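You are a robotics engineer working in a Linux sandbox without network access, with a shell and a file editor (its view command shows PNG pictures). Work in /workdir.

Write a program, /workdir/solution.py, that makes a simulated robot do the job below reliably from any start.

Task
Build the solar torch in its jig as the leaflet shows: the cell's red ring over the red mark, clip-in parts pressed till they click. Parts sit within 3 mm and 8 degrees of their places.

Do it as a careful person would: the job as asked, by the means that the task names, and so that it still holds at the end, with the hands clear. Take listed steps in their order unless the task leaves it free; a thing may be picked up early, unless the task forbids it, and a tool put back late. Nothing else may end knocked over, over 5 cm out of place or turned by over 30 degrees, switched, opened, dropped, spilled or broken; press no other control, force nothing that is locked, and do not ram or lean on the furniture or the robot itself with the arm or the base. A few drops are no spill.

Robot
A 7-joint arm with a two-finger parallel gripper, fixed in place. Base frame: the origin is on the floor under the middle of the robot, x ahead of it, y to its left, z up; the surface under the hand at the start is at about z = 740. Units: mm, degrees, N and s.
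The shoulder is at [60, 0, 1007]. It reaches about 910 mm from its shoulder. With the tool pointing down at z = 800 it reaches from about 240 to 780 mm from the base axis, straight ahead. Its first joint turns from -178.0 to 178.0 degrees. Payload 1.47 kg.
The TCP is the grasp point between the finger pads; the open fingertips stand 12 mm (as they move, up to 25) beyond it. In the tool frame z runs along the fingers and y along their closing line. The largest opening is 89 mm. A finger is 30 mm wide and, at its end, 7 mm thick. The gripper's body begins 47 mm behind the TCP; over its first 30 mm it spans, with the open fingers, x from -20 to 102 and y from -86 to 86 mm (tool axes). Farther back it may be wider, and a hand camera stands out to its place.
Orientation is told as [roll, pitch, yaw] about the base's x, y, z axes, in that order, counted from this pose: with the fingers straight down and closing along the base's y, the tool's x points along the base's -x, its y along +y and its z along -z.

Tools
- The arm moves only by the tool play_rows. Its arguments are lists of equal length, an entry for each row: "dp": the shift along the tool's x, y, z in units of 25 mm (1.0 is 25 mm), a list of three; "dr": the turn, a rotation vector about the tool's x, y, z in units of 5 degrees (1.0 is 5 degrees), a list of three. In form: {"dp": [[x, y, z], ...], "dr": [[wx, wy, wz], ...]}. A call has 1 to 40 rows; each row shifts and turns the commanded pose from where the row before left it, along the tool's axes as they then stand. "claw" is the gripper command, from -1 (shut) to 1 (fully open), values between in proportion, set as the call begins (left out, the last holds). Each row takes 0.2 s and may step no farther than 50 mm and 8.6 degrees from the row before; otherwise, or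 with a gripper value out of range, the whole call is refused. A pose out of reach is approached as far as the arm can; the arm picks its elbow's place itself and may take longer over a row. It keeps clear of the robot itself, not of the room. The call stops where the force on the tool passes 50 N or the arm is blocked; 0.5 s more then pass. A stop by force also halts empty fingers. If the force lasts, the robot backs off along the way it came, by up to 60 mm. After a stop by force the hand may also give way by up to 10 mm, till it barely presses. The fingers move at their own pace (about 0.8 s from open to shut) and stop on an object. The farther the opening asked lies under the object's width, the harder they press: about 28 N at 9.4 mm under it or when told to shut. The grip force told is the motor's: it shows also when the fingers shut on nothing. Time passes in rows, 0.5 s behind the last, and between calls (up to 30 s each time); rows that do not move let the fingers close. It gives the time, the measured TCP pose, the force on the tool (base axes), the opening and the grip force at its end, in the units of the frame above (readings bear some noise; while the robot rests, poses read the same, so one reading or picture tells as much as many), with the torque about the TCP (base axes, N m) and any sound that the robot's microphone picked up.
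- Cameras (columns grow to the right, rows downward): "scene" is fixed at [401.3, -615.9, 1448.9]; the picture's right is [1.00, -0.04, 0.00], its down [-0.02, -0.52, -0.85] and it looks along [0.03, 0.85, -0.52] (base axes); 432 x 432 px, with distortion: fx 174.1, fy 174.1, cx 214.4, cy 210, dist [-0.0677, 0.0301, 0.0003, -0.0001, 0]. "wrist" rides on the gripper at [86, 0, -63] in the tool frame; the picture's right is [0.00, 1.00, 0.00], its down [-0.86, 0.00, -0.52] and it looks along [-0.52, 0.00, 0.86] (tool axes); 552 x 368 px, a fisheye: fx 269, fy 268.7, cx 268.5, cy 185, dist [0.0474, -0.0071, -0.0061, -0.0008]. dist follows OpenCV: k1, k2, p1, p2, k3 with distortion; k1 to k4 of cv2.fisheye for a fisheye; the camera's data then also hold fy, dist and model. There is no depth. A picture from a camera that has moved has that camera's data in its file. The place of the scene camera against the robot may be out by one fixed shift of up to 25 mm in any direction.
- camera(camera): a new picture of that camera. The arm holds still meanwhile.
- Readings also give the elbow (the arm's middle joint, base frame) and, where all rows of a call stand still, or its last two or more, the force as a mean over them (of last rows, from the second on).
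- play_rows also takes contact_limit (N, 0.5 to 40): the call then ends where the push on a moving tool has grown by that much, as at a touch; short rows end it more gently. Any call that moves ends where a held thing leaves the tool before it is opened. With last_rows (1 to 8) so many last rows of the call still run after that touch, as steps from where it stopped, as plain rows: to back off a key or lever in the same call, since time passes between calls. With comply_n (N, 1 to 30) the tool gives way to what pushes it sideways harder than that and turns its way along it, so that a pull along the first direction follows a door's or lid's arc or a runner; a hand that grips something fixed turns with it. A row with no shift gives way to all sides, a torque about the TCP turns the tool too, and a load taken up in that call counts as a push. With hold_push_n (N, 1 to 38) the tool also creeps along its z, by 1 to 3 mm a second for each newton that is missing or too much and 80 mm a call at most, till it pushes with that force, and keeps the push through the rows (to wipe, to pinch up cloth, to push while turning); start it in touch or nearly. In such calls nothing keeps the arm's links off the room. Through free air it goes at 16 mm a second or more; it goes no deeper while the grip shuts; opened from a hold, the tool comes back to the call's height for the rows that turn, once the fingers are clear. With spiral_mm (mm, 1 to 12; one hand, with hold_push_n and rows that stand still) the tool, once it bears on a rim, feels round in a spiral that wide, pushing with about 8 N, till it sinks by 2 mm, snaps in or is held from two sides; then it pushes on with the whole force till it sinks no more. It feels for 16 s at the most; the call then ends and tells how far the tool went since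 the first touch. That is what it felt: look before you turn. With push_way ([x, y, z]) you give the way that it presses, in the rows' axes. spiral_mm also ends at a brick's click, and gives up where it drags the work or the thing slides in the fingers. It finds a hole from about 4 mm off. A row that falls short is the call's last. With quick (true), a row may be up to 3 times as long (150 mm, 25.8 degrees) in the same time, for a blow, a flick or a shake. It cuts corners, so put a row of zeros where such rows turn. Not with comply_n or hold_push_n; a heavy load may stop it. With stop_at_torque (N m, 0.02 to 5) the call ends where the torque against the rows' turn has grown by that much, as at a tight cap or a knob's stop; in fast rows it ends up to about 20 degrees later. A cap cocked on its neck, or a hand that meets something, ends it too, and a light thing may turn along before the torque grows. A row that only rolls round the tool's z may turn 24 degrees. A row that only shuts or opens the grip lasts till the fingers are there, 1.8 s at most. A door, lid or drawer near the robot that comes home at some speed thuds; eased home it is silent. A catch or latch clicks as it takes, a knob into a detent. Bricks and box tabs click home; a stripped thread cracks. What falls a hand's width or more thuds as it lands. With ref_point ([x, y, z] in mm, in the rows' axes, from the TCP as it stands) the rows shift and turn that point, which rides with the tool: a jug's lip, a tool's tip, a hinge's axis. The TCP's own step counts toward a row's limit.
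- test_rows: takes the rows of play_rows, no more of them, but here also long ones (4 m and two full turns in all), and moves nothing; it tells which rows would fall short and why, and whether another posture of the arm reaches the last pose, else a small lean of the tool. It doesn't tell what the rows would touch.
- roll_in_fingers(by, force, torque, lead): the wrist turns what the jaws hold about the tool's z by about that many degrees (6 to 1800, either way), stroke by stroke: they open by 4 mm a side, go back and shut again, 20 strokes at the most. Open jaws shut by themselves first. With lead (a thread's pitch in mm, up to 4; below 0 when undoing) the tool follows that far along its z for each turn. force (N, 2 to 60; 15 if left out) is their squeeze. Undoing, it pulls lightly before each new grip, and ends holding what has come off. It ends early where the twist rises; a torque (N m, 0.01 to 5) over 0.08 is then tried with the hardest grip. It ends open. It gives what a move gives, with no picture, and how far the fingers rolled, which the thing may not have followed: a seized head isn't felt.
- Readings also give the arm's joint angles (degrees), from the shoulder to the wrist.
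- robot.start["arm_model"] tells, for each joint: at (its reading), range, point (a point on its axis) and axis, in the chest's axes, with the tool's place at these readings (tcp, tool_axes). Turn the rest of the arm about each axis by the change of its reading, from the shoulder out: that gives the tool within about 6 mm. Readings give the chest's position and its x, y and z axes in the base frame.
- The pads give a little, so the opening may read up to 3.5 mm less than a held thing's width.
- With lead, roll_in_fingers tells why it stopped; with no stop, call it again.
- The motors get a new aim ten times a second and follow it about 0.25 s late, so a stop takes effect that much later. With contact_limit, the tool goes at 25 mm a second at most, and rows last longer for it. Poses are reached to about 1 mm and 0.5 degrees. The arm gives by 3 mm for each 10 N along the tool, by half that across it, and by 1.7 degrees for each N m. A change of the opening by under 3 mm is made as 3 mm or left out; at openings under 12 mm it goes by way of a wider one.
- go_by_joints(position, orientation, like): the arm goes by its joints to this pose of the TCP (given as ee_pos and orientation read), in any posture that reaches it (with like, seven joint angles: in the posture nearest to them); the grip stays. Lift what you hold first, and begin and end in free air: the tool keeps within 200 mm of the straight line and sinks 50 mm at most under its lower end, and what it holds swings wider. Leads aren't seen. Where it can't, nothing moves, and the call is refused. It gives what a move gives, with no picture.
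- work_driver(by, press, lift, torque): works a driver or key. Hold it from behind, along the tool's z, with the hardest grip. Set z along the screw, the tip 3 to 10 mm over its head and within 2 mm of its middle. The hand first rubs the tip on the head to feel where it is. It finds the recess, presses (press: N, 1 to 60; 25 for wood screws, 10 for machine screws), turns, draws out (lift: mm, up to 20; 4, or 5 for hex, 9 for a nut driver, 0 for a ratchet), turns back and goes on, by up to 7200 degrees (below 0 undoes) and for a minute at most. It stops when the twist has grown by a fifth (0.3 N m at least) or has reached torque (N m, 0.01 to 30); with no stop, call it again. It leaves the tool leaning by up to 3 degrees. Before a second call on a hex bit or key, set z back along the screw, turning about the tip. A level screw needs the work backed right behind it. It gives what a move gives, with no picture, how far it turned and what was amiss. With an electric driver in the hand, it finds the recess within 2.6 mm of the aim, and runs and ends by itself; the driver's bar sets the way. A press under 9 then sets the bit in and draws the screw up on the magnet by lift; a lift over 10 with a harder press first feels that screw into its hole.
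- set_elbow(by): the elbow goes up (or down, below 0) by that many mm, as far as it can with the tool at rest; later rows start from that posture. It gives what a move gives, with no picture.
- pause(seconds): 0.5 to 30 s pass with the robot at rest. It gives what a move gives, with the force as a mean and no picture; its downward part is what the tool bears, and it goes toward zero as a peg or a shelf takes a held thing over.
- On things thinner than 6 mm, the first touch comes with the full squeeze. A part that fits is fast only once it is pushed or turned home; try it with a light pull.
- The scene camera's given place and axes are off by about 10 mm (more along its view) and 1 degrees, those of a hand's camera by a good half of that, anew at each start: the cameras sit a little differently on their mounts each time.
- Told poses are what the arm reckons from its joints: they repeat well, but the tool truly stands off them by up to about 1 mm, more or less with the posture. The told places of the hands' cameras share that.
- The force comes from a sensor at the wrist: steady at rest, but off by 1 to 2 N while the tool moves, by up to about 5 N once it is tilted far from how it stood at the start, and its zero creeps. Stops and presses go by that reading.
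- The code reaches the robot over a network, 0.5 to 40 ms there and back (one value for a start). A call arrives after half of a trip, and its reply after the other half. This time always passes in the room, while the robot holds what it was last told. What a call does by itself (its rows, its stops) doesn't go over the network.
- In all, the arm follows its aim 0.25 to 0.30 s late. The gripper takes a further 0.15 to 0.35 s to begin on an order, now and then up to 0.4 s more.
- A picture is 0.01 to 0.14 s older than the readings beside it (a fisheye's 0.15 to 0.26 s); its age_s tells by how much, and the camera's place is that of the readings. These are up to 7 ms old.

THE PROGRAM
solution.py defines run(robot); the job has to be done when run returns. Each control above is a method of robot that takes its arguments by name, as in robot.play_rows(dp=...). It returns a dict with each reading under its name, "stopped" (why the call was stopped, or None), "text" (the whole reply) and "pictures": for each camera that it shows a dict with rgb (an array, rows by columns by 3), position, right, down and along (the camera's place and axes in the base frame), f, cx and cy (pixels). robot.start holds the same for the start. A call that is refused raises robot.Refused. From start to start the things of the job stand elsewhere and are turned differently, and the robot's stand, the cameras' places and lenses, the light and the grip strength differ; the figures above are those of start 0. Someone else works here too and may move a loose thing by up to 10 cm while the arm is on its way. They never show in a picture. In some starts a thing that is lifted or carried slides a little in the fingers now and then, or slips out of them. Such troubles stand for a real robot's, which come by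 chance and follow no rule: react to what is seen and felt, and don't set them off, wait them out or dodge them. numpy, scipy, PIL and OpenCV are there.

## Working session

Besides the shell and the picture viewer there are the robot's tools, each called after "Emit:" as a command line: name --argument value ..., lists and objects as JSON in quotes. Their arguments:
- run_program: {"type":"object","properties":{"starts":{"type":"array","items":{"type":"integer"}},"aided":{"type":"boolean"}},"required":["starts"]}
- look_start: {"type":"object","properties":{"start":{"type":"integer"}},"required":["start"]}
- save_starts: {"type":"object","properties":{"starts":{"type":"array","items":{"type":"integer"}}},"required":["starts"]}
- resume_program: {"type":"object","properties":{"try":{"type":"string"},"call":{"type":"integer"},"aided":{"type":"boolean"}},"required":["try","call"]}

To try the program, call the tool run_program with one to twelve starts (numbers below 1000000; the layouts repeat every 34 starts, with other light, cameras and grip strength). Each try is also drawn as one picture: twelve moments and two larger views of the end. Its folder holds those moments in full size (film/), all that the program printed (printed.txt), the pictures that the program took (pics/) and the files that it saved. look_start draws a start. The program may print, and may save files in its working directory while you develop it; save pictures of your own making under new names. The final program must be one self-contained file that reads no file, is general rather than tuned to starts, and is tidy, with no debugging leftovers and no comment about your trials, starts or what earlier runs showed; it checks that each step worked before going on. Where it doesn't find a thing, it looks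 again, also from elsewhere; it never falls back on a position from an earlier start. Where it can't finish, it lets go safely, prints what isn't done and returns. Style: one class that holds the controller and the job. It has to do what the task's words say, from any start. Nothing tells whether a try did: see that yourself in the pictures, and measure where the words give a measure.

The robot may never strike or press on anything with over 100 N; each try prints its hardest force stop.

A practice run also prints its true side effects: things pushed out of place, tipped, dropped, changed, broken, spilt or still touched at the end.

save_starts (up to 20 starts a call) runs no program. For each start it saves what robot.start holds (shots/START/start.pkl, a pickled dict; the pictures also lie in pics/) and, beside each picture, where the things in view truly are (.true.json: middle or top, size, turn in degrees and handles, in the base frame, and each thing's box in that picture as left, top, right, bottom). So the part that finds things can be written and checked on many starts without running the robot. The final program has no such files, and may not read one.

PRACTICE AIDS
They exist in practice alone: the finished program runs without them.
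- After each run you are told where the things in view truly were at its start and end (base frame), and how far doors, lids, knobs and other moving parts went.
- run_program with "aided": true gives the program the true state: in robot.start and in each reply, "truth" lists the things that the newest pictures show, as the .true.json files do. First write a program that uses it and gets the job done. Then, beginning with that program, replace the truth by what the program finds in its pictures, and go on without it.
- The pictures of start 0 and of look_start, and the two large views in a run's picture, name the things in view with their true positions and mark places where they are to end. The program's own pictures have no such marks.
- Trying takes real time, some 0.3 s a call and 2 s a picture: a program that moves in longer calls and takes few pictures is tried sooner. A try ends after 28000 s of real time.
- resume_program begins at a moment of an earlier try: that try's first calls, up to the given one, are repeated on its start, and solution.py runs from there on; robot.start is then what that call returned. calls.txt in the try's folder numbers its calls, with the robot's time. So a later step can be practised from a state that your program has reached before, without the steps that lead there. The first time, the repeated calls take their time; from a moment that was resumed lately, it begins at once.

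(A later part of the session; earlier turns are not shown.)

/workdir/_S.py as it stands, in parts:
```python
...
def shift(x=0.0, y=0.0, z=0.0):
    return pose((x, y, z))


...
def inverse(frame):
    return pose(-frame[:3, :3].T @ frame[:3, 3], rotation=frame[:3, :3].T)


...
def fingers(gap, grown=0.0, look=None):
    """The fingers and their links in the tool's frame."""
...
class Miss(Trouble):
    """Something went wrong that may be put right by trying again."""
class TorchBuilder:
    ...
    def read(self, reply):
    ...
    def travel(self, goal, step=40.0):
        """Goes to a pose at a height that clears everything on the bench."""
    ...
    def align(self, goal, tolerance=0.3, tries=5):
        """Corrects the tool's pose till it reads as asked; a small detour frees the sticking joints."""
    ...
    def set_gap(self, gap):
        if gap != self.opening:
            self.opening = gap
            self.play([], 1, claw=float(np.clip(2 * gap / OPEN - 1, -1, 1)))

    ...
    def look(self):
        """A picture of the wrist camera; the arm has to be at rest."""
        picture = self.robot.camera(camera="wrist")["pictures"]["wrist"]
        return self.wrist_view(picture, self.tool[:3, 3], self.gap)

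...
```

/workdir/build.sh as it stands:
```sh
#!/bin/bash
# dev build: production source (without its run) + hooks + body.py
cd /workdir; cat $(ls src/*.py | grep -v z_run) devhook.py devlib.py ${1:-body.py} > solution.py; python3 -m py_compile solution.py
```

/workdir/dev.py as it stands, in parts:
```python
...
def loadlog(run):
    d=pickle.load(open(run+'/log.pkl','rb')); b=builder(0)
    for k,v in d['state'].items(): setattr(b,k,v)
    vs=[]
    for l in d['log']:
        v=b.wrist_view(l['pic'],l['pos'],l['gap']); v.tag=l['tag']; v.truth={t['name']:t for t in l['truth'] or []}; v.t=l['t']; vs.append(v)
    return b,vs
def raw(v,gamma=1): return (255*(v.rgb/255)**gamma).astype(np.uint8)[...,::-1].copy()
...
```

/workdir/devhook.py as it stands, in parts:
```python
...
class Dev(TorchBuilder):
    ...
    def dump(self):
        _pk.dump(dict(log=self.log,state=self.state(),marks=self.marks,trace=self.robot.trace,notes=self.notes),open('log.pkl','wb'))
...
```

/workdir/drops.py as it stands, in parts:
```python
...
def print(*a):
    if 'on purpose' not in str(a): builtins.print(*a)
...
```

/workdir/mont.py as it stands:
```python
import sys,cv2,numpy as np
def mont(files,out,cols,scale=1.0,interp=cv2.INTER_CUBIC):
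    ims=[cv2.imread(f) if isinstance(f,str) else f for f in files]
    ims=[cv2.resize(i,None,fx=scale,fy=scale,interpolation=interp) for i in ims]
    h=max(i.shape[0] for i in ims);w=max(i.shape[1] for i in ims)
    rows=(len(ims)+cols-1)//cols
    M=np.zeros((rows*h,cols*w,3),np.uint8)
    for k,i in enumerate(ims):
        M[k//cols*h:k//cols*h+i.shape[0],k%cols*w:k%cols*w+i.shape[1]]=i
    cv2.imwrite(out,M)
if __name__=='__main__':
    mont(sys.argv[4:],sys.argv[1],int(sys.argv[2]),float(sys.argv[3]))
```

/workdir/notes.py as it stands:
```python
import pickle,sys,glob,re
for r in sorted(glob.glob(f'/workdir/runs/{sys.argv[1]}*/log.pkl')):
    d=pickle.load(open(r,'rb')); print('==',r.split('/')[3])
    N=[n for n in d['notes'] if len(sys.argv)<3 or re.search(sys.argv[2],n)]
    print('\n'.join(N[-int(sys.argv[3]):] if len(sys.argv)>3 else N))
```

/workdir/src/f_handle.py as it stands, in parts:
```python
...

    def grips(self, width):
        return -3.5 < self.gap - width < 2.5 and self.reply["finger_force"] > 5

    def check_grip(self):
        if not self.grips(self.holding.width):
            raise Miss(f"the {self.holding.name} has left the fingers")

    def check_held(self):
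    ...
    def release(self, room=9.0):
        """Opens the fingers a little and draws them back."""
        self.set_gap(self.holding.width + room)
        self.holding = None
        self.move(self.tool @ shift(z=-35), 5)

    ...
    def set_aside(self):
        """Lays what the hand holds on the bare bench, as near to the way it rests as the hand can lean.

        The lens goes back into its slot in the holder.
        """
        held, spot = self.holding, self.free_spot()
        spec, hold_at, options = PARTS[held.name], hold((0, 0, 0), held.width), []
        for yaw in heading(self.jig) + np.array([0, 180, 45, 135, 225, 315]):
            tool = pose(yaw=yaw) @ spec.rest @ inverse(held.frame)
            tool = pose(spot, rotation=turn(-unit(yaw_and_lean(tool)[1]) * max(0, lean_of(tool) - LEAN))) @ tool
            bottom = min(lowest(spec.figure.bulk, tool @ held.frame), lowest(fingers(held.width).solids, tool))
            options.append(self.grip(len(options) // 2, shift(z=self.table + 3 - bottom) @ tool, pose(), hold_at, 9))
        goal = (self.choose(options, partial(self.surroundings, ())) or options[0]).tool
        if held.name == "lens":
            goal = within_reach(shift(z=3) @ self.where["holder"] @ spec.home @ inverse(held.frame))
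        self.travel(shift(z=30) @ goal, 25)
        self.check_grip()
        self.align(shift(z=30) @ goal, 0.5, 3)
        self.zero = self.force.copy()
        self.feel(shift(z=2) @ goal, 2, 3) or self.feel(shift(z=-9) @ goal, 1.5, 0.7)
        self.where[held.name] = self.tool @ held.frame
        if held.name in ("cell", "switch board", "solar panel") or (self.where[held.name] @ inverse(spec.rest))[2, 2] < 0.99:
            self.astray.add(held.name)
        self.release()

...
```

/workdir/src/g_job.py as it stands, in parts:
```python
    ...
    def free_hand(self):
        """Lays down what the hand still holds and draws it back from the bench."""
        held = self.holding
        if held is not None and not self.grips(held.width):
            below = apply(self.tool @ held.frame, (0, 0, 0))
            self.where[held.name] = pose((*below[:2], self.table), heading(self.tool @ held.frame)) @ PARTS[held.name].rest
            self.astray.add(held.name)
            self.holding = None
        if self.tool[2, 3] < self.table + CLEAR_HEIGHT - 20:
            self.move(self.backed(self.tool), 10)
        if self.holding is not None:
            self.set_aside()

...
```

```bash
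cd /workdir && python3 notes.py 035_start18 | head -80; ls runs/035_start18 runs/035_start18/pics | head -80; cat devhook.py full.py drops.py lk.py
```

```text
== 035_start18
33 looked reflector 0.73 (-17.6 6.6 27.9 y-20.2 p-31.5 r0.0)
35 grip reflector 1.9 2.1 True 45.6 57.6 (-0.0 0.0 19.9 y-0.0 p0.0 r180.0) 35
39 last look (-0.1 0.0 -0.2 y-0.6 p-0.4 r-0.4) 0.73
62 height 0.01
66 looked green shell 0.97 (-170.4 -24.0 22.5 y87.2 p-4.2 r0.0)
66 grip green shell 2.5 0.2 True 39.6 51.6 (-24.0 0.0 9.1 y-0.0 p0.0 r180.0) 4
70 last look (-0.2 0.1 0.0 y-0.0 p-0.0 r-0.0) 0.93
78 held green shell -0.9 0.3 0.78
82 !! Miss the green shell has left the fingers
90 looked green shell 0.59 (-11.2 -75.6 30.7 y-4.6 p-0.1 r43.5)
96 looked green shell 0.53 (-11.6 -63.4 34.3 y-3.0 p3.5 r-68.8)
108 looked green shell 0.53 (-2.0 -59.0 22.8 y-4.1 p-0.9 r-77.2)
114 looked green shell 0.5 (-9.7 -78.7 32.6 y-4.3 p-0.5 r53.7)
120 looked green shell 0.53 (-8.1 -63.7 33.4 y-4.3 p0.1 r-68.1)
126 looked green shell 0.58 (-4.2 -76.0 30.9 y-4.6 p-0.0 r43.3)
132 looked green shell 0.5 (-17.6 -58.2 23.4 y-4.2 p-0.9 r-75.0)
144 looked green shell 0.53 (-0.5 -62.2 33.0 y-4.4 p0.0 r-74.3)
150 looked green shell 0.49 (-10.2 -58.0 21.3 y-4.2 p-3.6 r-87.4)
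156 looked green shell 0.52 (-9.2 -61.6 34.0 y-3.4 p3.7 r-75.1)
162 looked green shell 0.57 (-4.3 -76.2 30.4 y-4.8 p0.2 r43.3)
168 looked green shell 0.52 (-9.6 -63.5 34.6 y-3.0 p3.5 r-68.7)
168 !! Trouble the green shell was not found
runs/035_start18:
calls.txt
film
film.png
log.pkl
pics
printed.txt
solution.py

runs/035_start18/pics:
000_scene.json
000_scene.png
000_wrist.json
000_wrist.png
004_wrist.json
004_wrist.png
007_wrist.json
007_wrist.png
009_wrist.json
009_wrist.png
012_wrist.json
012_wrist.png
014_wrist.json
014_wrist.png
017_wrist.json
017_wrist.png
019_wrist.json
019_wrist.png
022_wrist.json
022_wrist.png
024_wrist.json
024_wrist.png
027_wrist.json
027_wrist.png
029_wrist.json
029_wrist.png
032_wrist.json
032_wrist.png
038_wrist.json
038_wrist.png
040_wrist.json
040_wrist.png
043_wrist.json
043_wrist.png
050_wrist.json
050_wrist.png
086_wrist.json
086_wrist.png
090_wrist.json
090_wrist.png
100_wrist.json
100_wrist.png
109_wrist.json
109_wrist.png
112_wrist.json
112_wrist.png
114_wrist.json
114_wrist.png
117_wrist.json
117_wrist.png
119_wrist.json
119_wrist.png
121_wrist.json
121_wrist.png
124_wrist.json
124_wrist.png
126_wrist.json
126_wrist.png
128_wrist.json
128_wrist.png
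131_wrist.json
131_wrist.png
133_wrist.json
133_wrist.png
135_wrist.json
135_wrist.png
138_wrist.json
138_wrist.png
140_wrist.json
140_wrist.png


import pickle as _pk, sys as _sys, os as _os
class _Counting:
    def __init__(s,r,n=0): s.r=r; s.n=n; s.start=r.start; s.Refused=r.Refused; s.trace=[]
    def __getattr__(s,k):
        f=getattr(s.r,k)
        def g(**kw):
            d=f(**kw); s.n+=1
            if k!='camera': s.trace.append((s.n,k,{a:b for a,b in kw.items() if a not in('dp','dr')},{a:b for a,b in d.items() if a not in('pictures','truth')}))
            return d
        return g
class Dev(TorchBuilder):
    log=None
    def __init__(self,robot):
        super().__init__(_Counting(robot)); self.log=[]; self.notes=[]; self.truth={}; self.marks={}
    def look(self):
        d=self.robot.camera(camera="wrist"); p=d["pictures"]["wrist"]
        tag=getattr(self,'tag',None) or '/'.join(_sys._getframe(k).f_code.co_name for k in (2,1))
        self.log.append(dict(tag=tag,pic=p,pos=self.tool[:3,3].copy(),gap=self.gap,truth=d.get('truth'),mount=self.mount.copy(),t=self.reply['time'],n=self.robot.n))
        self.truth={**self.truth,**{t['name']:t for t in d.get('truth') or []}}
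        return self.wrist_view(p,self.tool[:3,3],self.gap)
    def state(self):
        import copy
        return copy.deepcopy({k:v for k,v in self.__dict__.items() if k not in('robot','log','marks','reply','views','notes')})
    def mark(self,name):
        self.marks[name]=(self.robot.n,self.state()); print('MARK',name,self.robot.n,'t',self.reply['time'])
    def restore(self,run,name):
        n,st=_pk.load(open(f'/workdir/runs/{run}/log.pkl','rb'))['marks'][name]
        self.__dict__.update(st); self.robot.n=n
    def note(self,*w):
        self.notes.append(f"{self.robot.n} "+' '.join(str(x) for x in w))
    def attempt(self,step,*a):
        def logged(*a):
            try: return step(*a)
            except Trouble as e: self.note('!!',type(e).__name__,e); raise
        r=super().attempt(logged,*a)
        self.marks[a[0] if a and isinstance(a[0],str) else step.__name__]=(self.robot.n,self.state()); return r
    def say(self,what,ref=None):
        f=self.tool if ref is None else inverse(ref)@self.tool
        y,l=yaw_and_lean(f); extra=[w for w in self.reply['text'].split('\n') if 'heard' in w or 'stopp' in w]
        print(self.robot.n,what,f[:3,3].round(2),'yaw',round(y,2),'lean',l[:2].round(2),'F',(self.force-self.zero).round(1),'gap',self.gap,*extra)
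    def dump(self):
        _pk.dump(dict(log=self.log,state=self.state(),marks=self.marks,trace=self.robot.trace,notes=self.notes),open('log.pkl','wb'))
def sh(f): return '(%.1f %.1f %.1f y%.1f p%.1f r%.1f)'%(*f[:3,3],heading(f),-np.degrees(np.arcsin(f[2,0])),np.degrees(np.arctan2(f[2,1],f[2,2])))
np.set_printoptions(suppress=True,precision=2)
def run(robot):
    b=Dev(robot)
    try: b.build()
    finally: b.dump()
class Dropper(Dev):
    """dev only: lets go of each part once on its way to the jig"""
    which=None
    def __init__(self,robot):
        super().__init__(robot); self.dropped=set(); self.rng=np.random.default_rng(int(abs(robot.start['pictures']['scene']['position'][0])*1000)%99991+SEED)
    def insert(self,name):
        if name in self.dropped or (self.which and name not in self.which): return super().insert(name)
        self.dropped.add(name); held=self.holding
        goal=shift(z=PARTS[name].hover+22)@self.torch@PARTS[name].seat@inverse(held.frame)
        start,end=(shift(z=max(0,self.table+CLEAR_HEIGHT-f[2,3]))@f for f in (self.aim,goal))
        path=self.path_to(start,20)+self.path_to(end,25,start)
        k=int(self.rng.integers(1,max(2,len(path)-5)))
        self.opening=held.width+16
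        if not self.play(path[:k]): raise Miss("real slip")
        self.play(path[k:k+4],2,claw=2*self.opening/OPEN-1); self.aim=self.tool.copy()
        self.note('DROP',name,k,len(path),sh(inverse(self.jig)@self.tool))
        self.free_hand(); self.marks['drop '+name]=(self.robot.n,self.state())
        raise Miss('dropped on purpose')
    def attempt(self,step,*a):
        try: return super().attempt(step,*a)
        except Trouble as e:
            if not a or not isinstance(a[0],str) or a[0] in('green shell','yellow shell'): raise
            print('GIVEUP',a[0],e); self.note('GIVEUP',a[0],e); self.done.append(a[0]); self.where.pop(a[0],None); self.free_hand()
SEED=0
import builtins
def print(*a):
    if 'on purpose' not in str(a): builtins.print(*a)
def run(robot):
    b=Dropper(robot)
    try: b.build()
    finally: b.dump()
import sys
from dev import *
b,vs=loadlog('runs/'+sys.argv[1]); idx=eval(sys.argv[2]) if len(sys.argv)>2 else range(len(vs))
S=float(sys.argv[3]) if len(sys.argv)>3 else 1.5
x0,x1,y0,y1=eval(sys.argv[4]) if len(sys.argv)>4 else (170,370,0,368)
ims=[cv2.resize(raw(vs[i],.8)[y0:y1,x0:x1],None,fx=S,fy=S,interpolation=cv2.INTER_CUBIC) for i in idx]
print(len(vs),grid(ims,int(sys.argv[5]) if len(sys.argv)>5 else len(ims),'a'))
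```

```bash
cd /workdir && python3 lk.py 035_start18 "range(17,23)" 1 "(0,552,0,368)" 3
```

```text
61 (736, 1656, 3)
```

View /workdir/v/a.png

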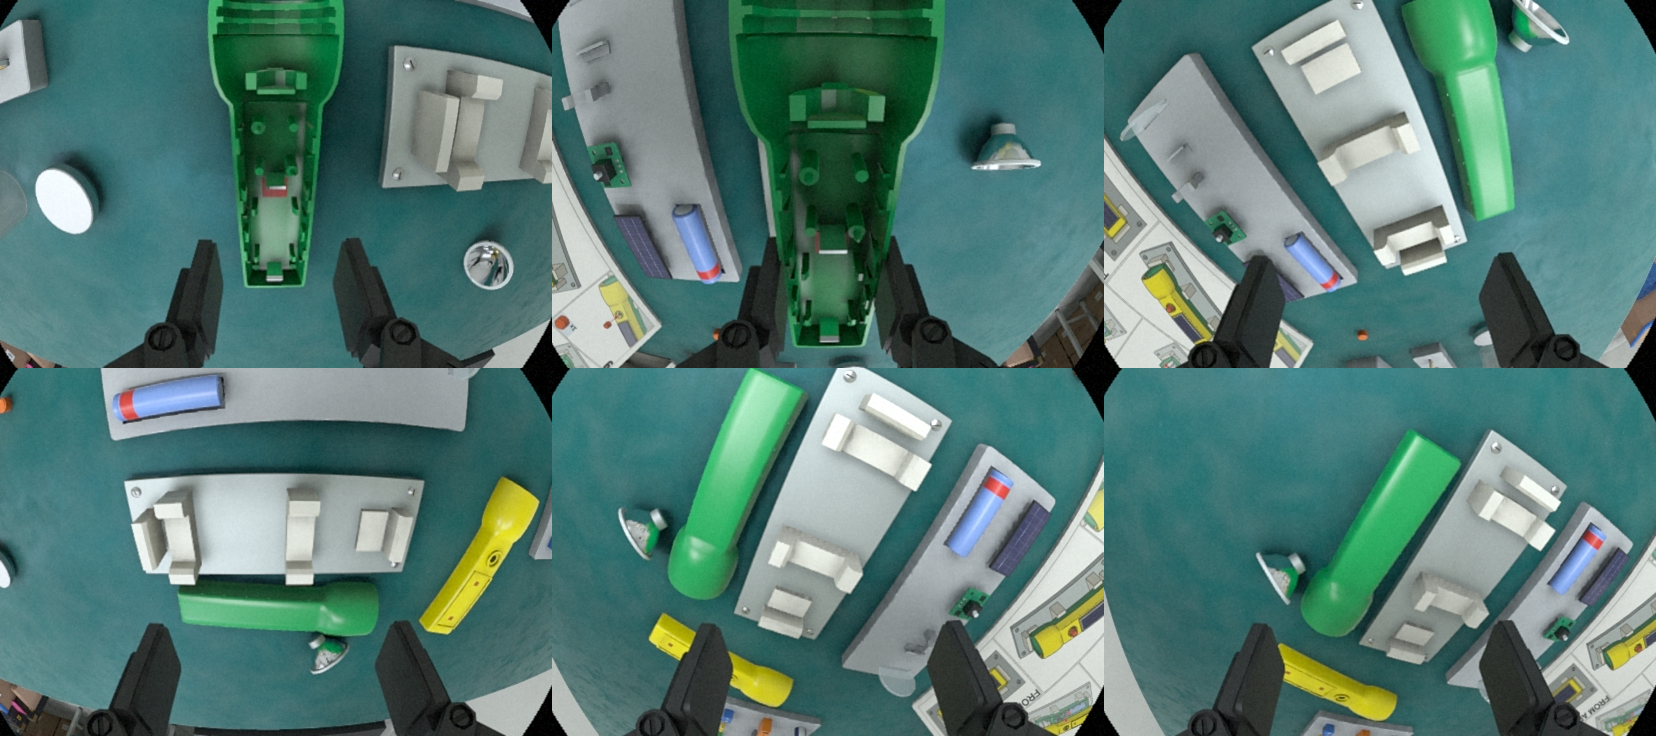

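```bash
cd /workdir && python3 tr.py 035_start18 70 86; cat runs/035_start18/printed.txt | head -30; cat tr.py
```

```text
71 play {'contact_limit': 3.0} [507.2, 249.0, 776.8] [-0.2, 4.1, 177.7] [0.15, -0.35, 0.11] 51.8 0.0  
72 play {} [507.6, 249.5, 775.9] [0.3, 4.5, 177.3] [0.07, -0.3, 0.39] 51.8 0.1  
73 play {'contact_limit': 3.0} [508.1, 249.6, 770.2] [-0.3, 4.1, 177.2] [0.02, -0.41, 0.18] 51.8 0.1  
74 play {'claw': -0.38} [508.1, 249.6, 770.4] [-0.3, 4.1, 177.2] [0.08, -0.55, 0.51] 39.6 27.2  
75 play {} [508.1, 249.6, 770.4] [-0.3, 4.1, 177.2] [0.24, -0.52, 0.69] 39.6 27.7  
76 play {} [507.6, 249.3, 794.9] [-0.3, 4.1, 177.2] [-0.06, -0.24, -0.08] 39.6 27.1  
77 play {} [557.1, 102.3, 829.9] [0.2, 0.0, 90.2] [0.32, -0.3, -0.07] 39.6 28.3  
79 play {'contact_limit': 3.0} [557.7, 102.7, 807.6] [-0.2, 0.1, 90.2] [0.19, -0.22, 0.14] 36.0 18.6  
80 play {} [556.6, 101.8, 808.1] [0.2, -0.1, 89.7] [0.06, -0.06, 0.05] 36.0 18.4  
81 play {} [556.7, 102.6, 807.6] [-0.2, 0.0, 90.2] [0.12, -0.04, -0.02] 36.0 18.4  
82 play {'contact_limit': 3.0} [556.8, 102.7, 786.6] [-0.2, 0.0, 90.2] [-0.03, -0.3, 0.34] 36.0 18.0  
83 play {} [556.6, 102.2, 859.9] [0.2, -0.1, 90.2] [0.07, -0.14, 0.14] 36.0 18.1  
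84 play {'claw': 1.0} [556.7, 102.2, 859.9] [0.2, -0.2, 90.2] [0.11, -0.13, 0.23] 88.9 0.0  
85 play {} [559.9, 84.5, 859.6] [0.0, -0.2, 65.4] [-0.05, 0.03, 0.22] 88.9 0.0  
[(16, 66, 'view_of'), (17, 70, 'pick'), (18, 78, 'check_held'), (19, 86, 'view_of')]
Trying again: the green shell has left the fingers.
Stopped: the green shell was not found. Not fitted: green shell, cell, switch board, reflector, lens, yellow shell, solar panel, push button.
import pickle,sys
d=pickle.load(open(f'/workdir/runs/{sys.argv[1]}/log.pkl','rb'))
a,b=(int(sys.argv[2]),int(sys.argv[3])) if len(sys.argv)>3 else (d['trace'][-int(sys.argv[2])][0],9999)
for n,k,kw,r in d['trace']:
    if a<=n<=b and 'ee_pos' in r: print(n,k[:4],{a:round(b,2) if isinstance(b,float) else b for a,b in kw.items()},r['ee_pos'],r['orientation'],r.get('mean force',r['force']),r['finger_gap'],r['finger_force'],(r['stopped'] or '')[:70],r.get('heard') or '')
print([(i,l['n'],l['tag'].split('/')[0]) for i,l in enumerate(d['log']) if a-30<=l['n']<=b])
```

```bash
cd /workdir && for r in runs/02[89]_* runs/03[0125]_*; do n=$(grep -c "Trying again" $r/printed.txt); if [ "$n" != 0 ]; then echo "== $r"; grep -E "Trying|Stopped|built" $r/printed.txt | cut -c1-150; fi; done; ls runs | grep -E "^02[89]|^03[0125]" | wc -l
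```

```text
== runs/028_start6
Trying again: the fingers did not get hold of the push button.
The torch is built.
== runs/028_start8
Trying again: the arm was stopped: stopped in row 11: the held thing left the tool; the commanded pose is now the measured one.
The torch is built.
== runs/029_start12
Trying again: the yellow shell is no longer where it was.
Trying again: the arm was stopped: stopped in row 8: the held thing left the tool; the commanded pose is now the measured one.
The torch is built.
== runs/029_start14
Trying again: the yellow shell is no longer where it was.
The torch is built.
== runs/030_start18
Trying again: the arm was stopped: stopped in row 10: the held thing left the tool; the commanded pose is now the measured one.
Trying again: the arm was stopped: stopped in row 6: the held thing left the tool; the commanded pose is now the measured one.
Trying again: the yellow shell has left the fingers.
== runs/030_start19
Trying again: the green shell does not go into its seat.
The torch is built.
== runs/031_start18
Trying again: the arm was stopped: stopped in row 14: the held thing left the tool; the commanded pose is now the measured one.
Stopped: the fingers have no room at the push button. Not fitted: push button.
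== runs/032_start24
Trying again: the arm was stopped: stopped in row 17: the held thing left the tool; the commanded pose is now the measured one.
Trying again: the yellow shell is no longer where it was.
The torch is built.
== runs/032_start25
Trying again: the fingers did not get hold of the solar panel.
Stopped: the solar panel was not found. Not fitted: solar panel, push button.
== runs/032_start27
Trying again: the yellow shell is no longer where it was.
The torch is built.
== runs/032_start28
Trying again: the lens met something over its seat.
Stopped: the fingers have no room at the lens. Not fitted: lens, yellow shell, solar panel, push button.
== runs/032_start32
Trying again: the push button is no longer where it was.
The torch is built.
== runs/035_start18
Trying again: the green shell has left the fingers.
Stopped: the green shell was not found. Not fitted: green shell, cell, switch board, reflector, lens, yellow shell, solar panel, push button.
== runs/035_start25
Trying again: stopped in row 4: the held thing left the tool; the commanded pose is now the measured one.
The torch is built.
== runs/035_start28
Trying again: the push button is no longer where it was.
The torch is built.
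47
```

```bash
cd /workdir && cat runs/035_start18/calls.txt | sed -n '85,105p' | cut -c1-200; cat body.py | head -30; cat devlib.py | head -40
```

```text
85 189.8 s play_rows
86 189.8 s camera
87 194.4 s play_rows
88 194.4 s camera
89 199.0 s play_rows
90 199.1 s camera
91 208.3 s play_rows
92 208.3 s camera
93 212.9 s play_rows
94 212.9 s camera
95 217.5 s play_rows
96 217.5 s camera
97 233.4 s play_rows
98 233.4 s camera
99 236.0 s play_rows
100 236.0 s camera
101 238.6 s play_rows
102 238.6 s camera
103 260.8 s play_rows
104 260.8 s camera
105 265.4 s play_rows
def run(robot):
    b=Dev(robot); print(b.reply['joint angles'],b.reply['elbow'],b.reply['ee_pos'],b.reply['orientation'],b.reply['time'])
    for k in range(2):
        try:
            r=b.read(b.robot.set_elbow(by=100)); print(r['text'].replace('\n',' | '))
        except robot.Refused as e: print('refused',e)
    b.aim=b.tool.copy(); b.move(shift(z=60)@b.tool); print(b.reply['joint angles'])
    g=hand(b.tool[:3,3],yaw_and_lean(b.tool)[0]); b.swing_to(g); print(b.reply['text'].replace('\n',' | '))
```

```bash
cd /workdir && cat > body.py <<'E'
def run(robot):
    b=Dev(robot); b.opening=27.6
    print(b.reply['finger_gap'],b.reply['finger_force'],b.reply['ee_pos'])
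    v=b.look(); print(b.truth.get('green shell') or b.truth)
    b.dump()
E
./build.sh body.py
```

```text
(no output)
```

Emit:
resume_program --try "035_start18" --call 83 --aided true

```text
start 18: the program ran to its end; ended at 186 s after 1 calls; force stops 0; side effects: pt shell is still touched; picture: runs/036_start18/film.png
truly, at the start (base frame, mm): green torch shell middle [534.0, 248.0, 751.0], turned -3.0 degrees; switch board middle [697.0, 74.0, 769.0], turned -87.0 degrees; reflector cup middle [567.0, 105.0, 761.0], turned -110.0 degrees; torch lens middle [693.0, -35.0, 766.0], turned -87.0 degrees; torch cell middle [649.0, 142.0, 758.0], turned 93.0 degrees; yellow torch shell middle [521.0, -119.0, 753.0], turned -17.0 degrees; narrow solar panel middle [696.0, 144.0, 764.0], turned -87.0 degrees; mirror disc middle [522.0, 386.0, 748.0], turned -90.0 degrees; lantern globe middle [522.0, 468.0, 777.0], turned -90.0 degrees; light bar middle [617.0, 405.0, 769.0], turned -90.0 degrees; light bar middle [617.0, 447.0, 769.0], turned -90.0 degrees; thumb bolt middle [723.0, 402.0, 814.0], turned -90.0 degrees; lamp core middle [522.0, 543.0, 759.0], turned -82.0 degrees
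truly, at the end (base frame, mm): green torch shell middle [555.0, 58.0, 877.0], turned -90.0 degrees; switch board middle [697.0, 74.0, 769.0], turned -87.0 degrees; reflector cup middle [445.0, 67.0, 753.0], turned 90.0 degrees; torch lens middle [693.0, -35.0, 766.0], turned -87.0 degrees; torch cell middle [649.0, 142.0, 758.0], turned 93.0 degrees; yellow torch shell middle [521.0, -119.0, 753.0], turned -17.0 degrees; narrow solar panel middle [696.0, 144.0, 764.0], turned -87.0 degrees; push button middle [679.0, 301.0, 745.0], turned -151.0 degrees; torch parts holder middle [677.0, 68.0, 759.0], turned -87.0 degrees; torch leaflet middle [868.0, 98.0, 873.0], turned -86.0 degrees; mirror disc middle [522.0, 386.0, 748.0], turned -90.0 degrees; thumb bolt middle [723.0, 402.0, 814.0], turned -90.0 degrees; blue terminal block middle [552.0, -229.0, 755.0], turned -90.0 degrees; relay middle [607.0, -229.0, 761.0], turned -90.0 degrees; capacitor middle [662.0, -229.0, 765.0], turned -90.0 degrees; lantern globe middle [522.0, 468.0, 777.0], turned -90.0 degrees
.0, 58.0, 877.0], 'size': [166.0, 54.0, 30.0], 'yaw': -90.0, 'tilt': 15, 'foot_top_z': [842.0, 913.0]}, 'switch board': {'name': 'switch board', 'centre': [697.0, 74.0, 769.0], 'size': [31.0, 27.0, 14.0], 'yaw': -87.0, 'tilt': 0, 'foot_top_z': [762.0, 777.0]}, 'reflector cup': {'name': 'reflector cup', 'centre': [445.0, 67.0, 753.0], 'size': [27.0, 46.0, 46.0], 'yaw': 90.0, 'tilt': 59, 'foot_top_z': [719.0, 788.0]}, 'torch lens': {'name': 'torch lens', 'centre': [693.0, -35.0, 766.0], 'size': [3.0, 46.0, 46.0], 'yaw': -87.0, 'tilt': 0, 'foot_top_z': [743.0, 789.0]}, 'torch cell': {'name': 'torch cell', 'centre': [649.0, 142.0, 758.0], 'size': [65.0, 18.0, 18.0], 'yaw': 93.0, 'tilt': 11, 'foot_top_z': [747.0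, 769.0]}, 'yellow torch shell': {'name': 'yellow torch shell', 'centre': [521.0, -119.0, 753.0], 'size': [166.0, 54.0, 26.0], 'yaw': -17.0, 'tilt': 0, 'foot_top_z': [740.0, 766.0]}, 'narrow solar panel': {'name': 'narrow solar panel', 'centre': [696.0, 144.0, 764.0], 'size': [64.0, 26.0, 3.0], 'yaw': -87.0, 'tilt': 0, 'foot_top_z': [762.0, 765.0]}, 'push button': {'name': 'push button', 'centre': [679.0, 301.0, 745.0], 'size': [13.0, 13.0, 10.0], 'yaw': -151.0, 'tilt': 0, 'foot_top_z': [740.0, 750.0]}, 'torch parts holder': {'name': 'torch parts holder', 'centre': [677.0, 68.0, 759.0], 'size': [240.0, 90.0, 38.0], 'yaw': -87.0, 'tilt': 0, 'foot_top_z': [740.0, 779.0]}, 'torch leaflet': {'name': 'torch leaflet', 'centre': [868.0, 98.0, 873.0], 'size': [420.0, 193.0, 265.0], 'yaw': -86.0, 'tilt': 0, 'foot_top_z': [740.0, 1005.0]}, 'mirror disc': {'name': 'mirror disc', 'centre': [522.0, 386.0, 748.0], 'size': [49.0, 49.0, 17.0], 'yaw': -90.0, 'tilt': 0, 'foot_top_z': [740.0, 757.0]}, 'thumb bolt': {'name': 'thumb bolt', 'centre': [723.0, 402.0, 814.0], 'size': [22.0, 22.0, 140.0], 'yaw': -90.0, 'tilt': 1, 'foot_top_z': [744.0, 884.0]}, 'blue terminal block': {'name': 'blue terminal block', 'centre': [552.0, -229.0, 755.0], 'size': [20.0, 13.0, 22.0], 'yaw': -90.0, 'tilt': 0, 'foot_top_z': [744.0, 766.0]}, 'relay': {'name': 'relay', 'centre': [607.0, -229.0, 761.0], 'size': [29.0, 13.0, 26.0], 'yaw': -90.0, 'tilt': 0, 'foot_top_z': [747.0, 774.0]}, 'capacitor': {'name': 'capacitor', 'centre': [662.0, -229.0, 765.0], 'size': [18.0, 18.0, 34.0], 'yaw': -90.0, 'tilt': 0, 'foot_top_z': [747.0, 782.0]}, 'lantern globe': {'name': 'lantern globe', 'centre': [522.0, 468.0, 777.0], 'size': [49.0, 49.0, 74.0], 'yaw': -90.0, 'tilt': 0, 'foot_top_z': [740.0, 814.0]}}
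```

```bash
cd /workdir && python3 - <<'E'
from dev import *
b,vs=loadlog('runs/035_start18')
import cv2
a=raw(vs[18],.8)
import glob
f=sorted(glob.glob('runs/036_start18/pics/*wrist.png'))[-1]
c=cv2.imread(f); a2=cv2.imread('runs/035_start18/pics/100_wrist.png')
g=sorted(glob.glob('runs/036_start18/film/*'))[-1]; print(g, glob.glob('runs/036_start18/film/*'))
cv2.imwrite('v/a.png',cv2.resize(np.hstack([a2,c]),None,fx=1.4,fy=1.4))
E
```

```text
runs/036_start18/film/11_186s.png ['runs/036_start18/film/03_42s.png', 'runs/036_start18/film/09_149s.png', 'runs/036_start18/film/04_63s.png', 'runs/036_start18/film/08_125s.png', 'runs/036_start18/film/06_93s.png', 'runs/036_start18/film/00_0s.png', 'runs/036_start18/film/02_22s.png', 'runs/036_start18/film/11_186s.png', 'runs/036_start18/film/07_112s.png', 'runs/036_start18/film/05_82s.png', 'runs/036_start18/film/10_171s.png', 'runs/036_start18/film/01_11s.png']
```

View /workdir/v/a.png

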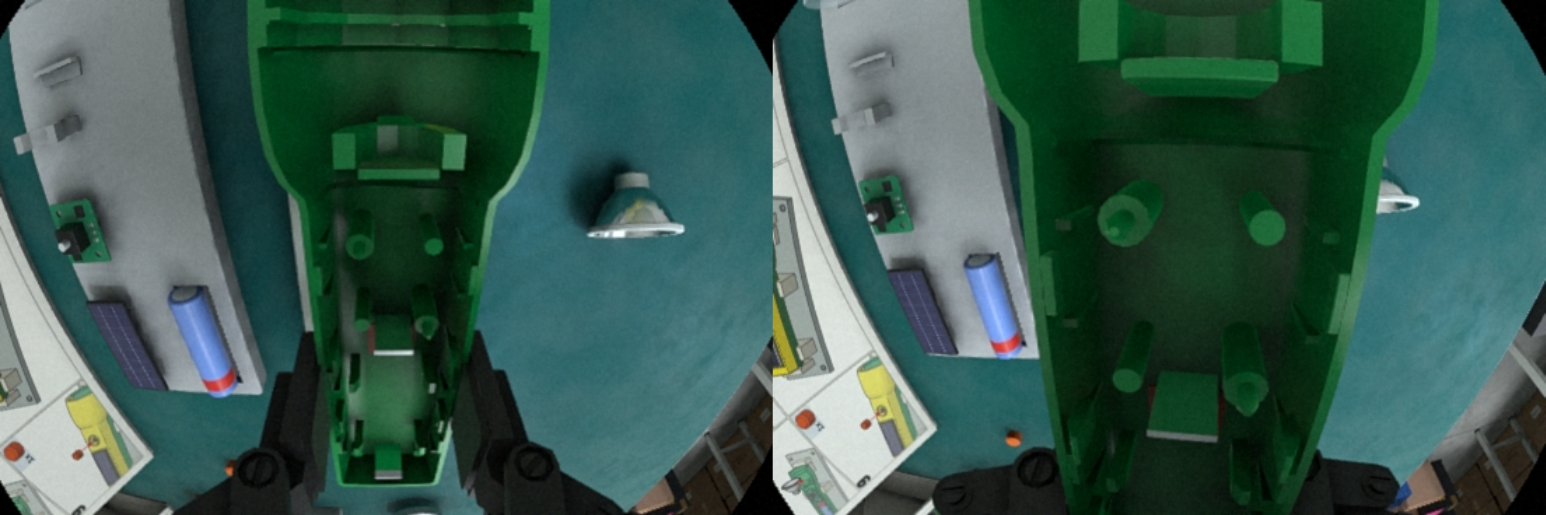

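```bash
cd /workdir && python3 - <<'E'
import re
def sub(f,a,b):
    s=open(f).read(); assert s.count(a)==1,(f,a,s.count(a)); open(f,'w').write(s.replace(a,b))
sub('src/f_handle.py','''    def grips(self, width):
        return -3.5 < self.gap - width < 2.5 and self.reply["finger_force"] > 5

    def check_grip(self):
        if not self.grips(self.holding.width):
            raise Miss(f"the {self.holding.name} has left the fingers")
''','''    def pinches(self):
        """Whether anything at all is between the fingers."""
        return self.reply["finger_force"] > 5 and self.gap > 2

    def grips(self, width):
        return self.pinches() and -3.5 < self.gap - width < 2.5

    def check_grip(self):
        if not self.grips(self.holding.width):
            raise Miss(f"the {self.holding.name} has slipped")
''')
sub('src/f_handle.py','''        self.travel(shift(z=30) @ goal, 25)
        self.check_grip()
        self.align(shift(z=30) @ goal, 0.5, 3)
''','''        self.travel(shift(z=30) @ goal, 25)
        self.align(shift(z=30) @ goal, 0.5, 3)
        if not self.pinches():
            raise Miss(f"the {held.name} has left the fingers")
''')
sub('src/f_handle.py','''        if held.name in ("cell", "switch board", "solar panel") or (self.where[held.name] @ inverse(spec.rest))[2, 2] < 0.99:
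            self.astray.add(held.name)
''','''        tilted = (self.where[held.name] @ inverse(spec.rest))[2, 2] < 0.99
        if tilted or held.name in ("cell", "switch board", "solar panel") or not self.grips(held.width):
            self.astray.add(held.name)
''')
sub('src/f_handle.py','''        self.set_gap(self.holding.width + room)
''','''        self.set_gap(max(self.gap, self.holding.width) + room)
''')
sub('src/g_job.py','''        if held is not None and not self.grips(held.width):
''','''        if held is not None and not self.pinches():
''')
E
./build.sh drops.py
```

```text
(no output)
```

Emit:
run_program --starts '[35,37,39,41,43,45]' --aided true

```text
start 35: the program ran to its end; ended at 1627 s after 724 calls; force stops 0; side effects: none; picture: runs/037_start35/film.png
truly, at the start (base frame, mm): green torch shell middle [313.0, -536.0, 751.0], turned -92.0 degrees; switch board middle [133.0, -667.0, 769.0], turned 180.0 degrees; reflector cup middle [-24.0, -701.0, 753.0], turned 42.0 degrees; torch lens middle [24.0, -659.0, 766.0], turned 180.0 degrees; torch cell middle [203.0, -623.0, 758.0], turned 0.0 degrees; yellow torch shell middle [-81.0, -548.0, 753.0], turned -96.0 degrees; narrow solar panel middle [203.0, -669.0, 764.0], turned 180.0 degrees; push button middle [-17.0, -585.0, 745.0], turned -43.0 degrees; blue terminal block middle [-179.0, -502.0, 755.0], turned 180.0 degrees; relay middle [-180.0, -557.0, 761.0], turned 180.0 degrees; yellow fuse middle [-229.0, -502.0, 755.0], turned 180.0 degrees; torch parts holder middle [128.0, -647.0, 759.0], turned 180.0 degrees; capacitor middle [-180.0, -612.0, 765.0], turned -180.0 degrees; grey terminal block middle [-229.0, -557.0, 755.0], turned 180.0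 degrees; component holder middle [-230.0, -557.0, 746.0], turned -180.0 degrees; capacitor middle [-230.0, -612.0, 765.0], turned 0.0 degrees
truly, at the end (base frame, mm): green torch shell middle [128.0, -508.0, 768.0], turned -180.0 degrees; torch lens middle [50.0, -592.0, 751.0], turned 90.0 degrees; yellow torch shell middle [128.0, -508.0, 793.0], turned -180.0 degrees; narrow solar panel middle [205.0, -606.0, 756.0], turned -170.0 degrees; push button middle [114.0, -508.0, 802.0], turned -57.0 degrees; torch parts holder middle [127.0, -647.0, 759.0], turned -180.0 degrees; torch leaflet middle [242.0, -823.0, 873.0], turned 179.0 degrees; mirror disc middle [436.0, -472.0, 748.0], turned -180.0 degrees; capacitor middle [-180.0, -612.0, 765.0], turned -180.0 degrees; light bar middle [454.0, -567.0, 769.0], turned -180.0 degrees; thumb bolt middle [451.0, -673.0, 814.0], turned -180.0 degrees; light bar middle [496.0, -567.0, 769.0], turned -180.0 degrees; component holder middle [-230.0, -557.0, 746.0], turned -180.0 degrees; capacitor middle [-230.0, -612.0, 765.0], turned 0.0 degrees; lantern globe middle [518.0, -472.0, 777.0], turned 180.0 degrees; thumb bolt middle [503.0, -673.0, 814.0], turned -180.0 degrees
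GIVEUP lens the hand can't get at the lens
GIVEUP solar panel the solar panel was not found
Trying again: the fingers did not get hold of the push button.
Trying again: the fingers did not get hold of the push button.
Trying again: the push button does not sit right in the fingers.
The torch is built.

start 37: the program ran to its end; ended at 2029 s after 971 calls; force stops 0; side effects: none; picture: runs/037_start37/film.png
truly, at the start (base frame, mm): green torch shell middle [384.0, -478.0, 751.0], turned -86.0 degrees; switch board middle [169.0, -634.0, 769.0], turned 178.0 degrees; reflector cup middle [194.0, -448.0, 753.0], turned 4.0 degrees; torch lens middle [60.0, -622.0, 766.0], turned 178.0 degrees; torch cell middle [240.0, -591.0, 758.0], turned -2.0 degrees; yellow torch shell middle [-30.0, -625.0, 753.0], turned -75.0 degrees; narrow solar panel middle [238.0, -638.0, 764.0], turned 178.0 degrees; mirror disc middle [486.0, -472.0, 748.0], turned -180.0 degrees; lantern globe middle [568.0, -472.0, 777.0], turned 180.0 degrees; light bar middle [504.0, -567.0, 769.0], turned -180.0 degrees; lamp core middle [643.0, -472.0, 759.0], turned -172.0 degrees; light bar middle [546.0, -567.0, 769.0], turned -180.0 degrees; light bar middle [588.0, -567.0, 769.0], turned -180.0 degrees; light bar holder middle [567.0, -567.0, 749.0], turned -180.0 degrees; light bar middle [630.0, -567.0, 769.0], turned -180.0 degrees; thumb bolt middle [501.0, -673.0, 814.0], turned -180.0 degrees
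truly, at the end (base frame, mm): green torch shell middle [178.0, -507.0, 768.0], turned -180.0 degrees; torch lens middle [32.0, -612.0, 750.0], turned -2.0 degrees; yellow torch shell middle [178.0, -507.0, 793.0], turned -179.0 degrees; narrow solar panel middle [215.0, -507.0, 799.0], turned -179.0 degrees; push button middle [163.0, -508.0, 802.0], turned -101.0 degrees; torch parts holder middle [164.0, -614.0, 759.0], turned 178.0 degrees; torch leaflet middle [80.0, -824.0, 873.0], turned 180.0 degrees; blue terminal block middle [-129.0, -502.0, 755.0], turned 180.0 degrees; relay middle [-130.0, -557.0, 761.0], turned 180.0 degrees; mirror disc middle [486.0, -472.0, 748.0], turned -180.0 degrees; capacitor middle [-130.0, -612.0, 765.0], turned -180.0 degrees; light bar middle [504.0, -567.0, 769.0], turned -180.0 degrees; thumb bolt middle [501.0, -673.0, 814.0], turned -180.0 degrees; grey terminal block middle [-179.0, -557.0, 755.0], turned 180.0 degrees; component holder middle [-180.0, -557.0, 746.0], turned -180.0 degrees; capacitor middle [-180.0, -612.0, 765.0], turned 0.0 degrees
Trying again: the green shell does not go into its seat.
Trying again: stopped in row 4: the held thing left the tool; the commanded pose is now the measured one.
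Trying again: the fingers did not get hold of the lens.
Trying again: the fingers did not get hold of the lens.
Trying again: the lens is no longer where it was.
Trying again: the fingers did not get hold of the lens.
Trying again: the fingers did not get hold of the lens.
GIVEUP lens a step failed again and again
Trying again: real slip.
The torch is built.

start 39: the program ran to its end; ended at 434 s after 161 calls; force stops 0; side effects: none; picture: runs/037_start39/film.png
truly, at the start (base frame, mm): green torch shell middle [654.0, 245.0, 751.0], turned 3.0 degrees; switch board middle [700.0, 72.0, 769.0], turned -92.0 degrees; reflector cup middle [633.0, 320.0, 753.0], turned -167.0 degrees; torch lens middle [689.0, -37.0, 766.0], turned -92.0 degrees; torch cell middle [658.0, 143.0, 758.0], turned 88.0 degrees; yellow torch shell middle [652.0, -127.0, 753.0], turned -177.0 degrees; narrow solar panel middle [704.0, 142.0, 764.0], turned -92.0 degrees; push button middle [715.0, -14.0, 759.0], turned -49.0 degrees; lantern globe middle [522.0, 468.0, 777.0], turned -90.0 degrees; mirror disc middle [522.0, 386.0, 748.0], turned -90.0 degrees; light bar middle [617.0, 405.0, 769.0], turned -90.0 degrees; lamp core middle [522.0, 543.0, 759.0], turned -82.0 degrees; light bar middle [617.0, 447.0, 769.0], turned -90.0 degrees; light bar middle [617.0, 489.0, 769.0], turned -90.0 degrees; thumb bolt middle [723.0, 402.0, 814.0], turned -90.0 degrees; light bar holder middle [617.0, 468.0, 749.0], turned -90.0 degrees
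truly, at the end (base frame, mm): green torch shell middle [558.0, 78.0, 779.0], turned -90.0 degrees; switch board middle [700.0, 72.0, 769.0], turned -92.0 degrees; reflector cup middle [632.0, 326.0, 753.0], turned 175.0 degrees; torch lens middle [689.0, -37.0, 766.0], turned -92.0 degrees; torch cell middle [658.0, 143.0, 758.0], turned 88.0 degrees; yellow torch shell middle [652.0, -127.0, 753.0], turned -177.0 degrees; narrow solar panel middle [707.0, 148.0, 764.0], turned -90.0 degrees; push button middle [715.0, -14.0, 759.0], turned -49.0 degrees; torch parts holder middle [680.0, 67.0, 759.0], turned -92.0 degrees; torch leaflet middle [876.0, 120.0, 873.0], turned -92.0 degrees; relay middle [607.0, -229.0, 761.0], turned -90.0 degrees; mirror disc middle [522.0, 386.0, 748.0], turned -90.0 degrees; capacitor middle [662.0, -229.0, 765.0], turned -90.0 degrees; light bar middle [617.0, 405.0, 769.0], turned -90.0 degrees; thumb bolt middle [723.0, 402.0, 814.0], turned -90.0 degrees; light bar middle [617.0, 447.0, 769.0], turned -90.0 degrees
Trying again: the green shell is not home.
Trying again: the green shell is not home.
Trying again: the green shell is not home.
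Trying again: the green shell is not home.
Trying again: the green shell is not home.
Stopped: a step failed again and again. Not fitted: green shell, cell, switch board, reflector, lens, yellow shell, solar panel, push button.

start 41: the program ran to its end; ended at 444 s after 133 calls; force stops 0; side effects: none; picture: runs/037_start41/film.png
truly, at the start (base frame, mm): green torch shell middle [547.0, 274.0, 751.0], turned -15.0 degrees; switch board middle [717.0, 133.0, 769.0], turned -90.0 degrees; reflector cup middle [505.0, 105.0, 753.0], turned 117.0 degrees; torch lens middle [709.0, 24.0, 766.0], turned -90.0 degrees; torch cell middle [673.0, 203.0, 758.0], turned 90.0 degrees; yellow torch shell middle [597.0, -66.0, 753.0], turned 5.0 degrees; narrow solar panel middle [719.0, 203.0, 764.0], turned -90.0 degrees; torch parts holder middle [697.0, 128.0, 759.0], turned -90.0 degrees; mirror disc middle [522.0, 436.0, 748.0], turned -90.0 degrees; blue terminal block middle [552.0, -179.0, 755.0], turned -90.0 degrees; relay middle [607.0, -179.0, 761.0], turned -90.0 degrees; light bar middle [617.0, 455.0, 769.0], turned -90.0 degrees; capacitor middle [662.0, -179.0, 765.0], turned -90.0 degrees; yellow fuse middle [552.0, -229.0, 755.0], turned -90.0 degrees
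truly, at the end (base frame, mm): green torch shell middle [593.0, 273.0, 758.0], turned -35.0 degrees; switch board middle [717.0, 133.0, 769.0], turned -90.0 degrees; reflector cup middle [421.0, 164.0, 753.0], turned -91.0 degrees; torch lens middle [709.0, 24.0, 766.0], turned -90.0 degrees; torch cell middle [673.0, 203.0, 758.0], turned 90.0 degrees; yellow torch shell middle [597.0, -66.0, 753.0], turned 5.0 degrees; narrow solar panel middle [719.0, 203.0, 764.0], turned -90.0 degrees; thumb bolt middle [723.0, 452.0, 814.0], turned -90.0 degrees; light bar middle [617.0, 455.0, 769.0], turned -90.0 degrees; mirror disc middle [522.0, 436.0, 748.0], turned -90.0 degrees; torch parts holder middle [697.0, 128.0, 759.0], turned -90.0 degrees; thumb bolt middle [723.0, 504.0, 814.0], turned -90.0 degrees; light bar middle [617.0, 497.0, 769.0], turned -90.0 degrees; lantern globe middle [522.0, 518.0, 777.0], turned -90.0 degrees; light bar holder middle [617.0, 518.0, 749.0], turned -90.0 degrees; light bar middle [617.0, 539.0, 769.0], turned -90.0 degrees
Stopped: the hand can't get at the green shell. Not fitted: green shell, cell, switch board, reflector, lens, yellow shell, solar panel, push button.

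start 43: the program ran to its end; ended at 2096 s after 1147 calls; force stops 0; side effects: none; picture: runs/037_start43/film.png
truly, at the start (base frame, mm): green torch shell middle [628.0, 264.0, 751.0], turned 5.0 degrees; switch board middle [689.0, 81.0, 769.0], turned -84.0 degrees; reflector cup middle [604.0, 28.0, 760.0], turned -180.0 degrees; torch lens middle [692.0, -28.0, 766.0], turned -84.0 degrees; torch cell middle [638.0, 146.0, 758.0], turned 96.0 degrees; yellow torch shell middle [544.0, -119.0, 753.0], turned -17.0 degrees; narrow solar panel middle [684.0, 151.0, 764.0], turned -84.0 degrees; lantern globe middle [522.0, 468.0, 777.0], turned -90.0 degrees; mirror disc middle [522.0, 386.0, 748.0], turned -90.0 degrees
truly, at the end (base frame, mm): green torch shell middle [557.0, 78.0, 768.0], turned -90.0 degrees; switch board middle [652.0, 75.0, 761.0], turned -80.0 degrees; reflector cup middle [442.0, 108.0, 753.0], turned 157.0 degrees; torch lens middle [610.0, -19.0, 746.0], turned 0.0 degrees; torch cell middle [557.0, 118.0, 774.0], turned -90.0 degrees; yellow torch shell middle [511.0, -56.0, 750.0], turned -62.0 degrees; narrow solar panel middle [685.0, 204.0, 750.0], turned -4.0 degrees; push button middle [678.0, 325.0, 745.0], turned -50.0 degrees; blue terminal block middle [552.0, -229.0, 755.0], turned -90.0 degrees; relay middle [607.0, -229.0, 761.0], turned -90.0 degrees; torch parts holder middle [670.0, 74.0, 759.0], turned -84.0 degrees; yellow fuse middle [552.0, -279.0, 755.0], turned -90.0 degrees; capacitor middle [662.0, -229.0, 765.0], turned -90.0 degrees; grey terminal block middle [607.0, -279.0, 755.0], turned -90.0 degrees; component holder middle [607.0, -279.0, 746.0], turned -90.0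 degrees; green terminal block middle [552.0, -329.0, 755.0], turned 90.0 degrees
Trying again: the fingers did not get hold of the switch board.
Trying again: the fingers did not get hold of the switch board.
Trying again: the fingers did not get hold of the switch board.
Trying again: the fingers did not get hold of the switch board.
Trying again: the fingers did not get hold of the switch board.
GIVEUP switch board a step failed again and again
GIVEUP reflector the reflector could not be turned for the torch
Trying again: the lens is not home.
Trying again: the lens is not home.
Trying again: the lens is not home.
Trying again: the lens is not home.
Trying again: the lens is not home.
GIVEUP lens a step failed again and again
Trying again: the fingers did not get hold of the yellow shell.
Trying again: the fingers did not get hold of the yellow shell.
Trying again: the fingers did not get hold of the yellow shell.
Trying again: the fingers did not get hold of the yellow shell.
Trying again: the fingers did not get hold of the yellow shell.
Stopped: a step failed again and again. Not fitted: yellow shell, solar panel, push button.

start 45: the program ran to its end; ended at 1250 s after 584 calls; force stops 0; side effects: none; picture: runs/037_start45/film.png
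truly, at the start (base frame, mm): green torch shell middle [280.0, -481.0, 751.0], turned -77.0 degrees; switch board middle [59.0, -682.0, 769.0], turned -176.0 degrees; reflector cup middle [50.0, -579.0, 753.0], turned 119.0 degrees; torch lens middle [-50.0, -681.0, 766.0], turned -176.0 degrees; torch cell middle [126.0, -632.0, 758.0], turned 4.0 degrees; yellow torch shell middle [-136.0, -639.0, 753.0], turned 105.0 degrees; narrow solar panel middle [129.0, -678.0, 764.0], turned -176.0 degrees; push button middle [88.0, -484.0, 753.0], turned 115.0 degrees; mirror disc middle [386.0, -472.0, 748.0], turned -180.0 degrees; lantern globe middle [468.0, -472.0, 777.0], turned 180.0 degrees; light bar middle [404.0, -567.0, 769.0], turned -180.0 degrees; light bar middle [446.0, -567.0, 769.0], turned -180.0 degrees; lamp core middle [543.0, -472.0, 759.0], turned -172.0 degrees; light bar middle [488.0, -567.0, 769.0], turned -180.0 degrees; thumb bolt middle [401.0, -673.0, 814.0], turned -180.0 degrees; light bar holder middle [467.0, -567.0, 749.0], turned -180.0 degrees
truly, at the end (base frame, mm): yellow torch shell middle [77.0, -508.0, 793.0], turned -180.0 degrees; narrow solar panel middle [127.0, -716.0, 741.0], turned -176.0 degrees; push button middle [62.0, -508.0, 802.0], turned 9.0 degrees; torch parts holder middle [53.0, -663.0, 759.0], turned -176.0 degrees; blue terminal block middle [-229.0, -502.0, 755.0], turned 180.0 degrees; torch leaflet middle [115.0, -847.0, 873.0], turned -180.0 degrees; relay middle [-230.0, -557.0, 761.0], turned 180.0 degrees; mirror disc middle [386.0, -472.0, 748.0], turned -180.0 degrees; capacitor middle [-230.0, -612.0, 765.0], turned -180.0 degrees; light bar middle [404.0, -567.0, 769.0], turned -180.0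 degrees; thumb bolt middle [401.0, -673.0, 814.0], turned -180.0 degrees; grey terminal block middle [-279.0, -557.0, 755.0], turned 180.0 degrees; light bar middle [446.0, -567.0, 769.0], turned -180.0 degrees; component holder middle [-280.0, -557.0, 746.0], turned -180.0 degrees; capacitor middle [-280.0, -612.0, 765.0], turned 0.0 degrees; lantern globe middle [468.0, -472.0, 777.0], turned 180.0 degrees
GIVEUP solar panel the solar panel was not found
The torch is built.
```

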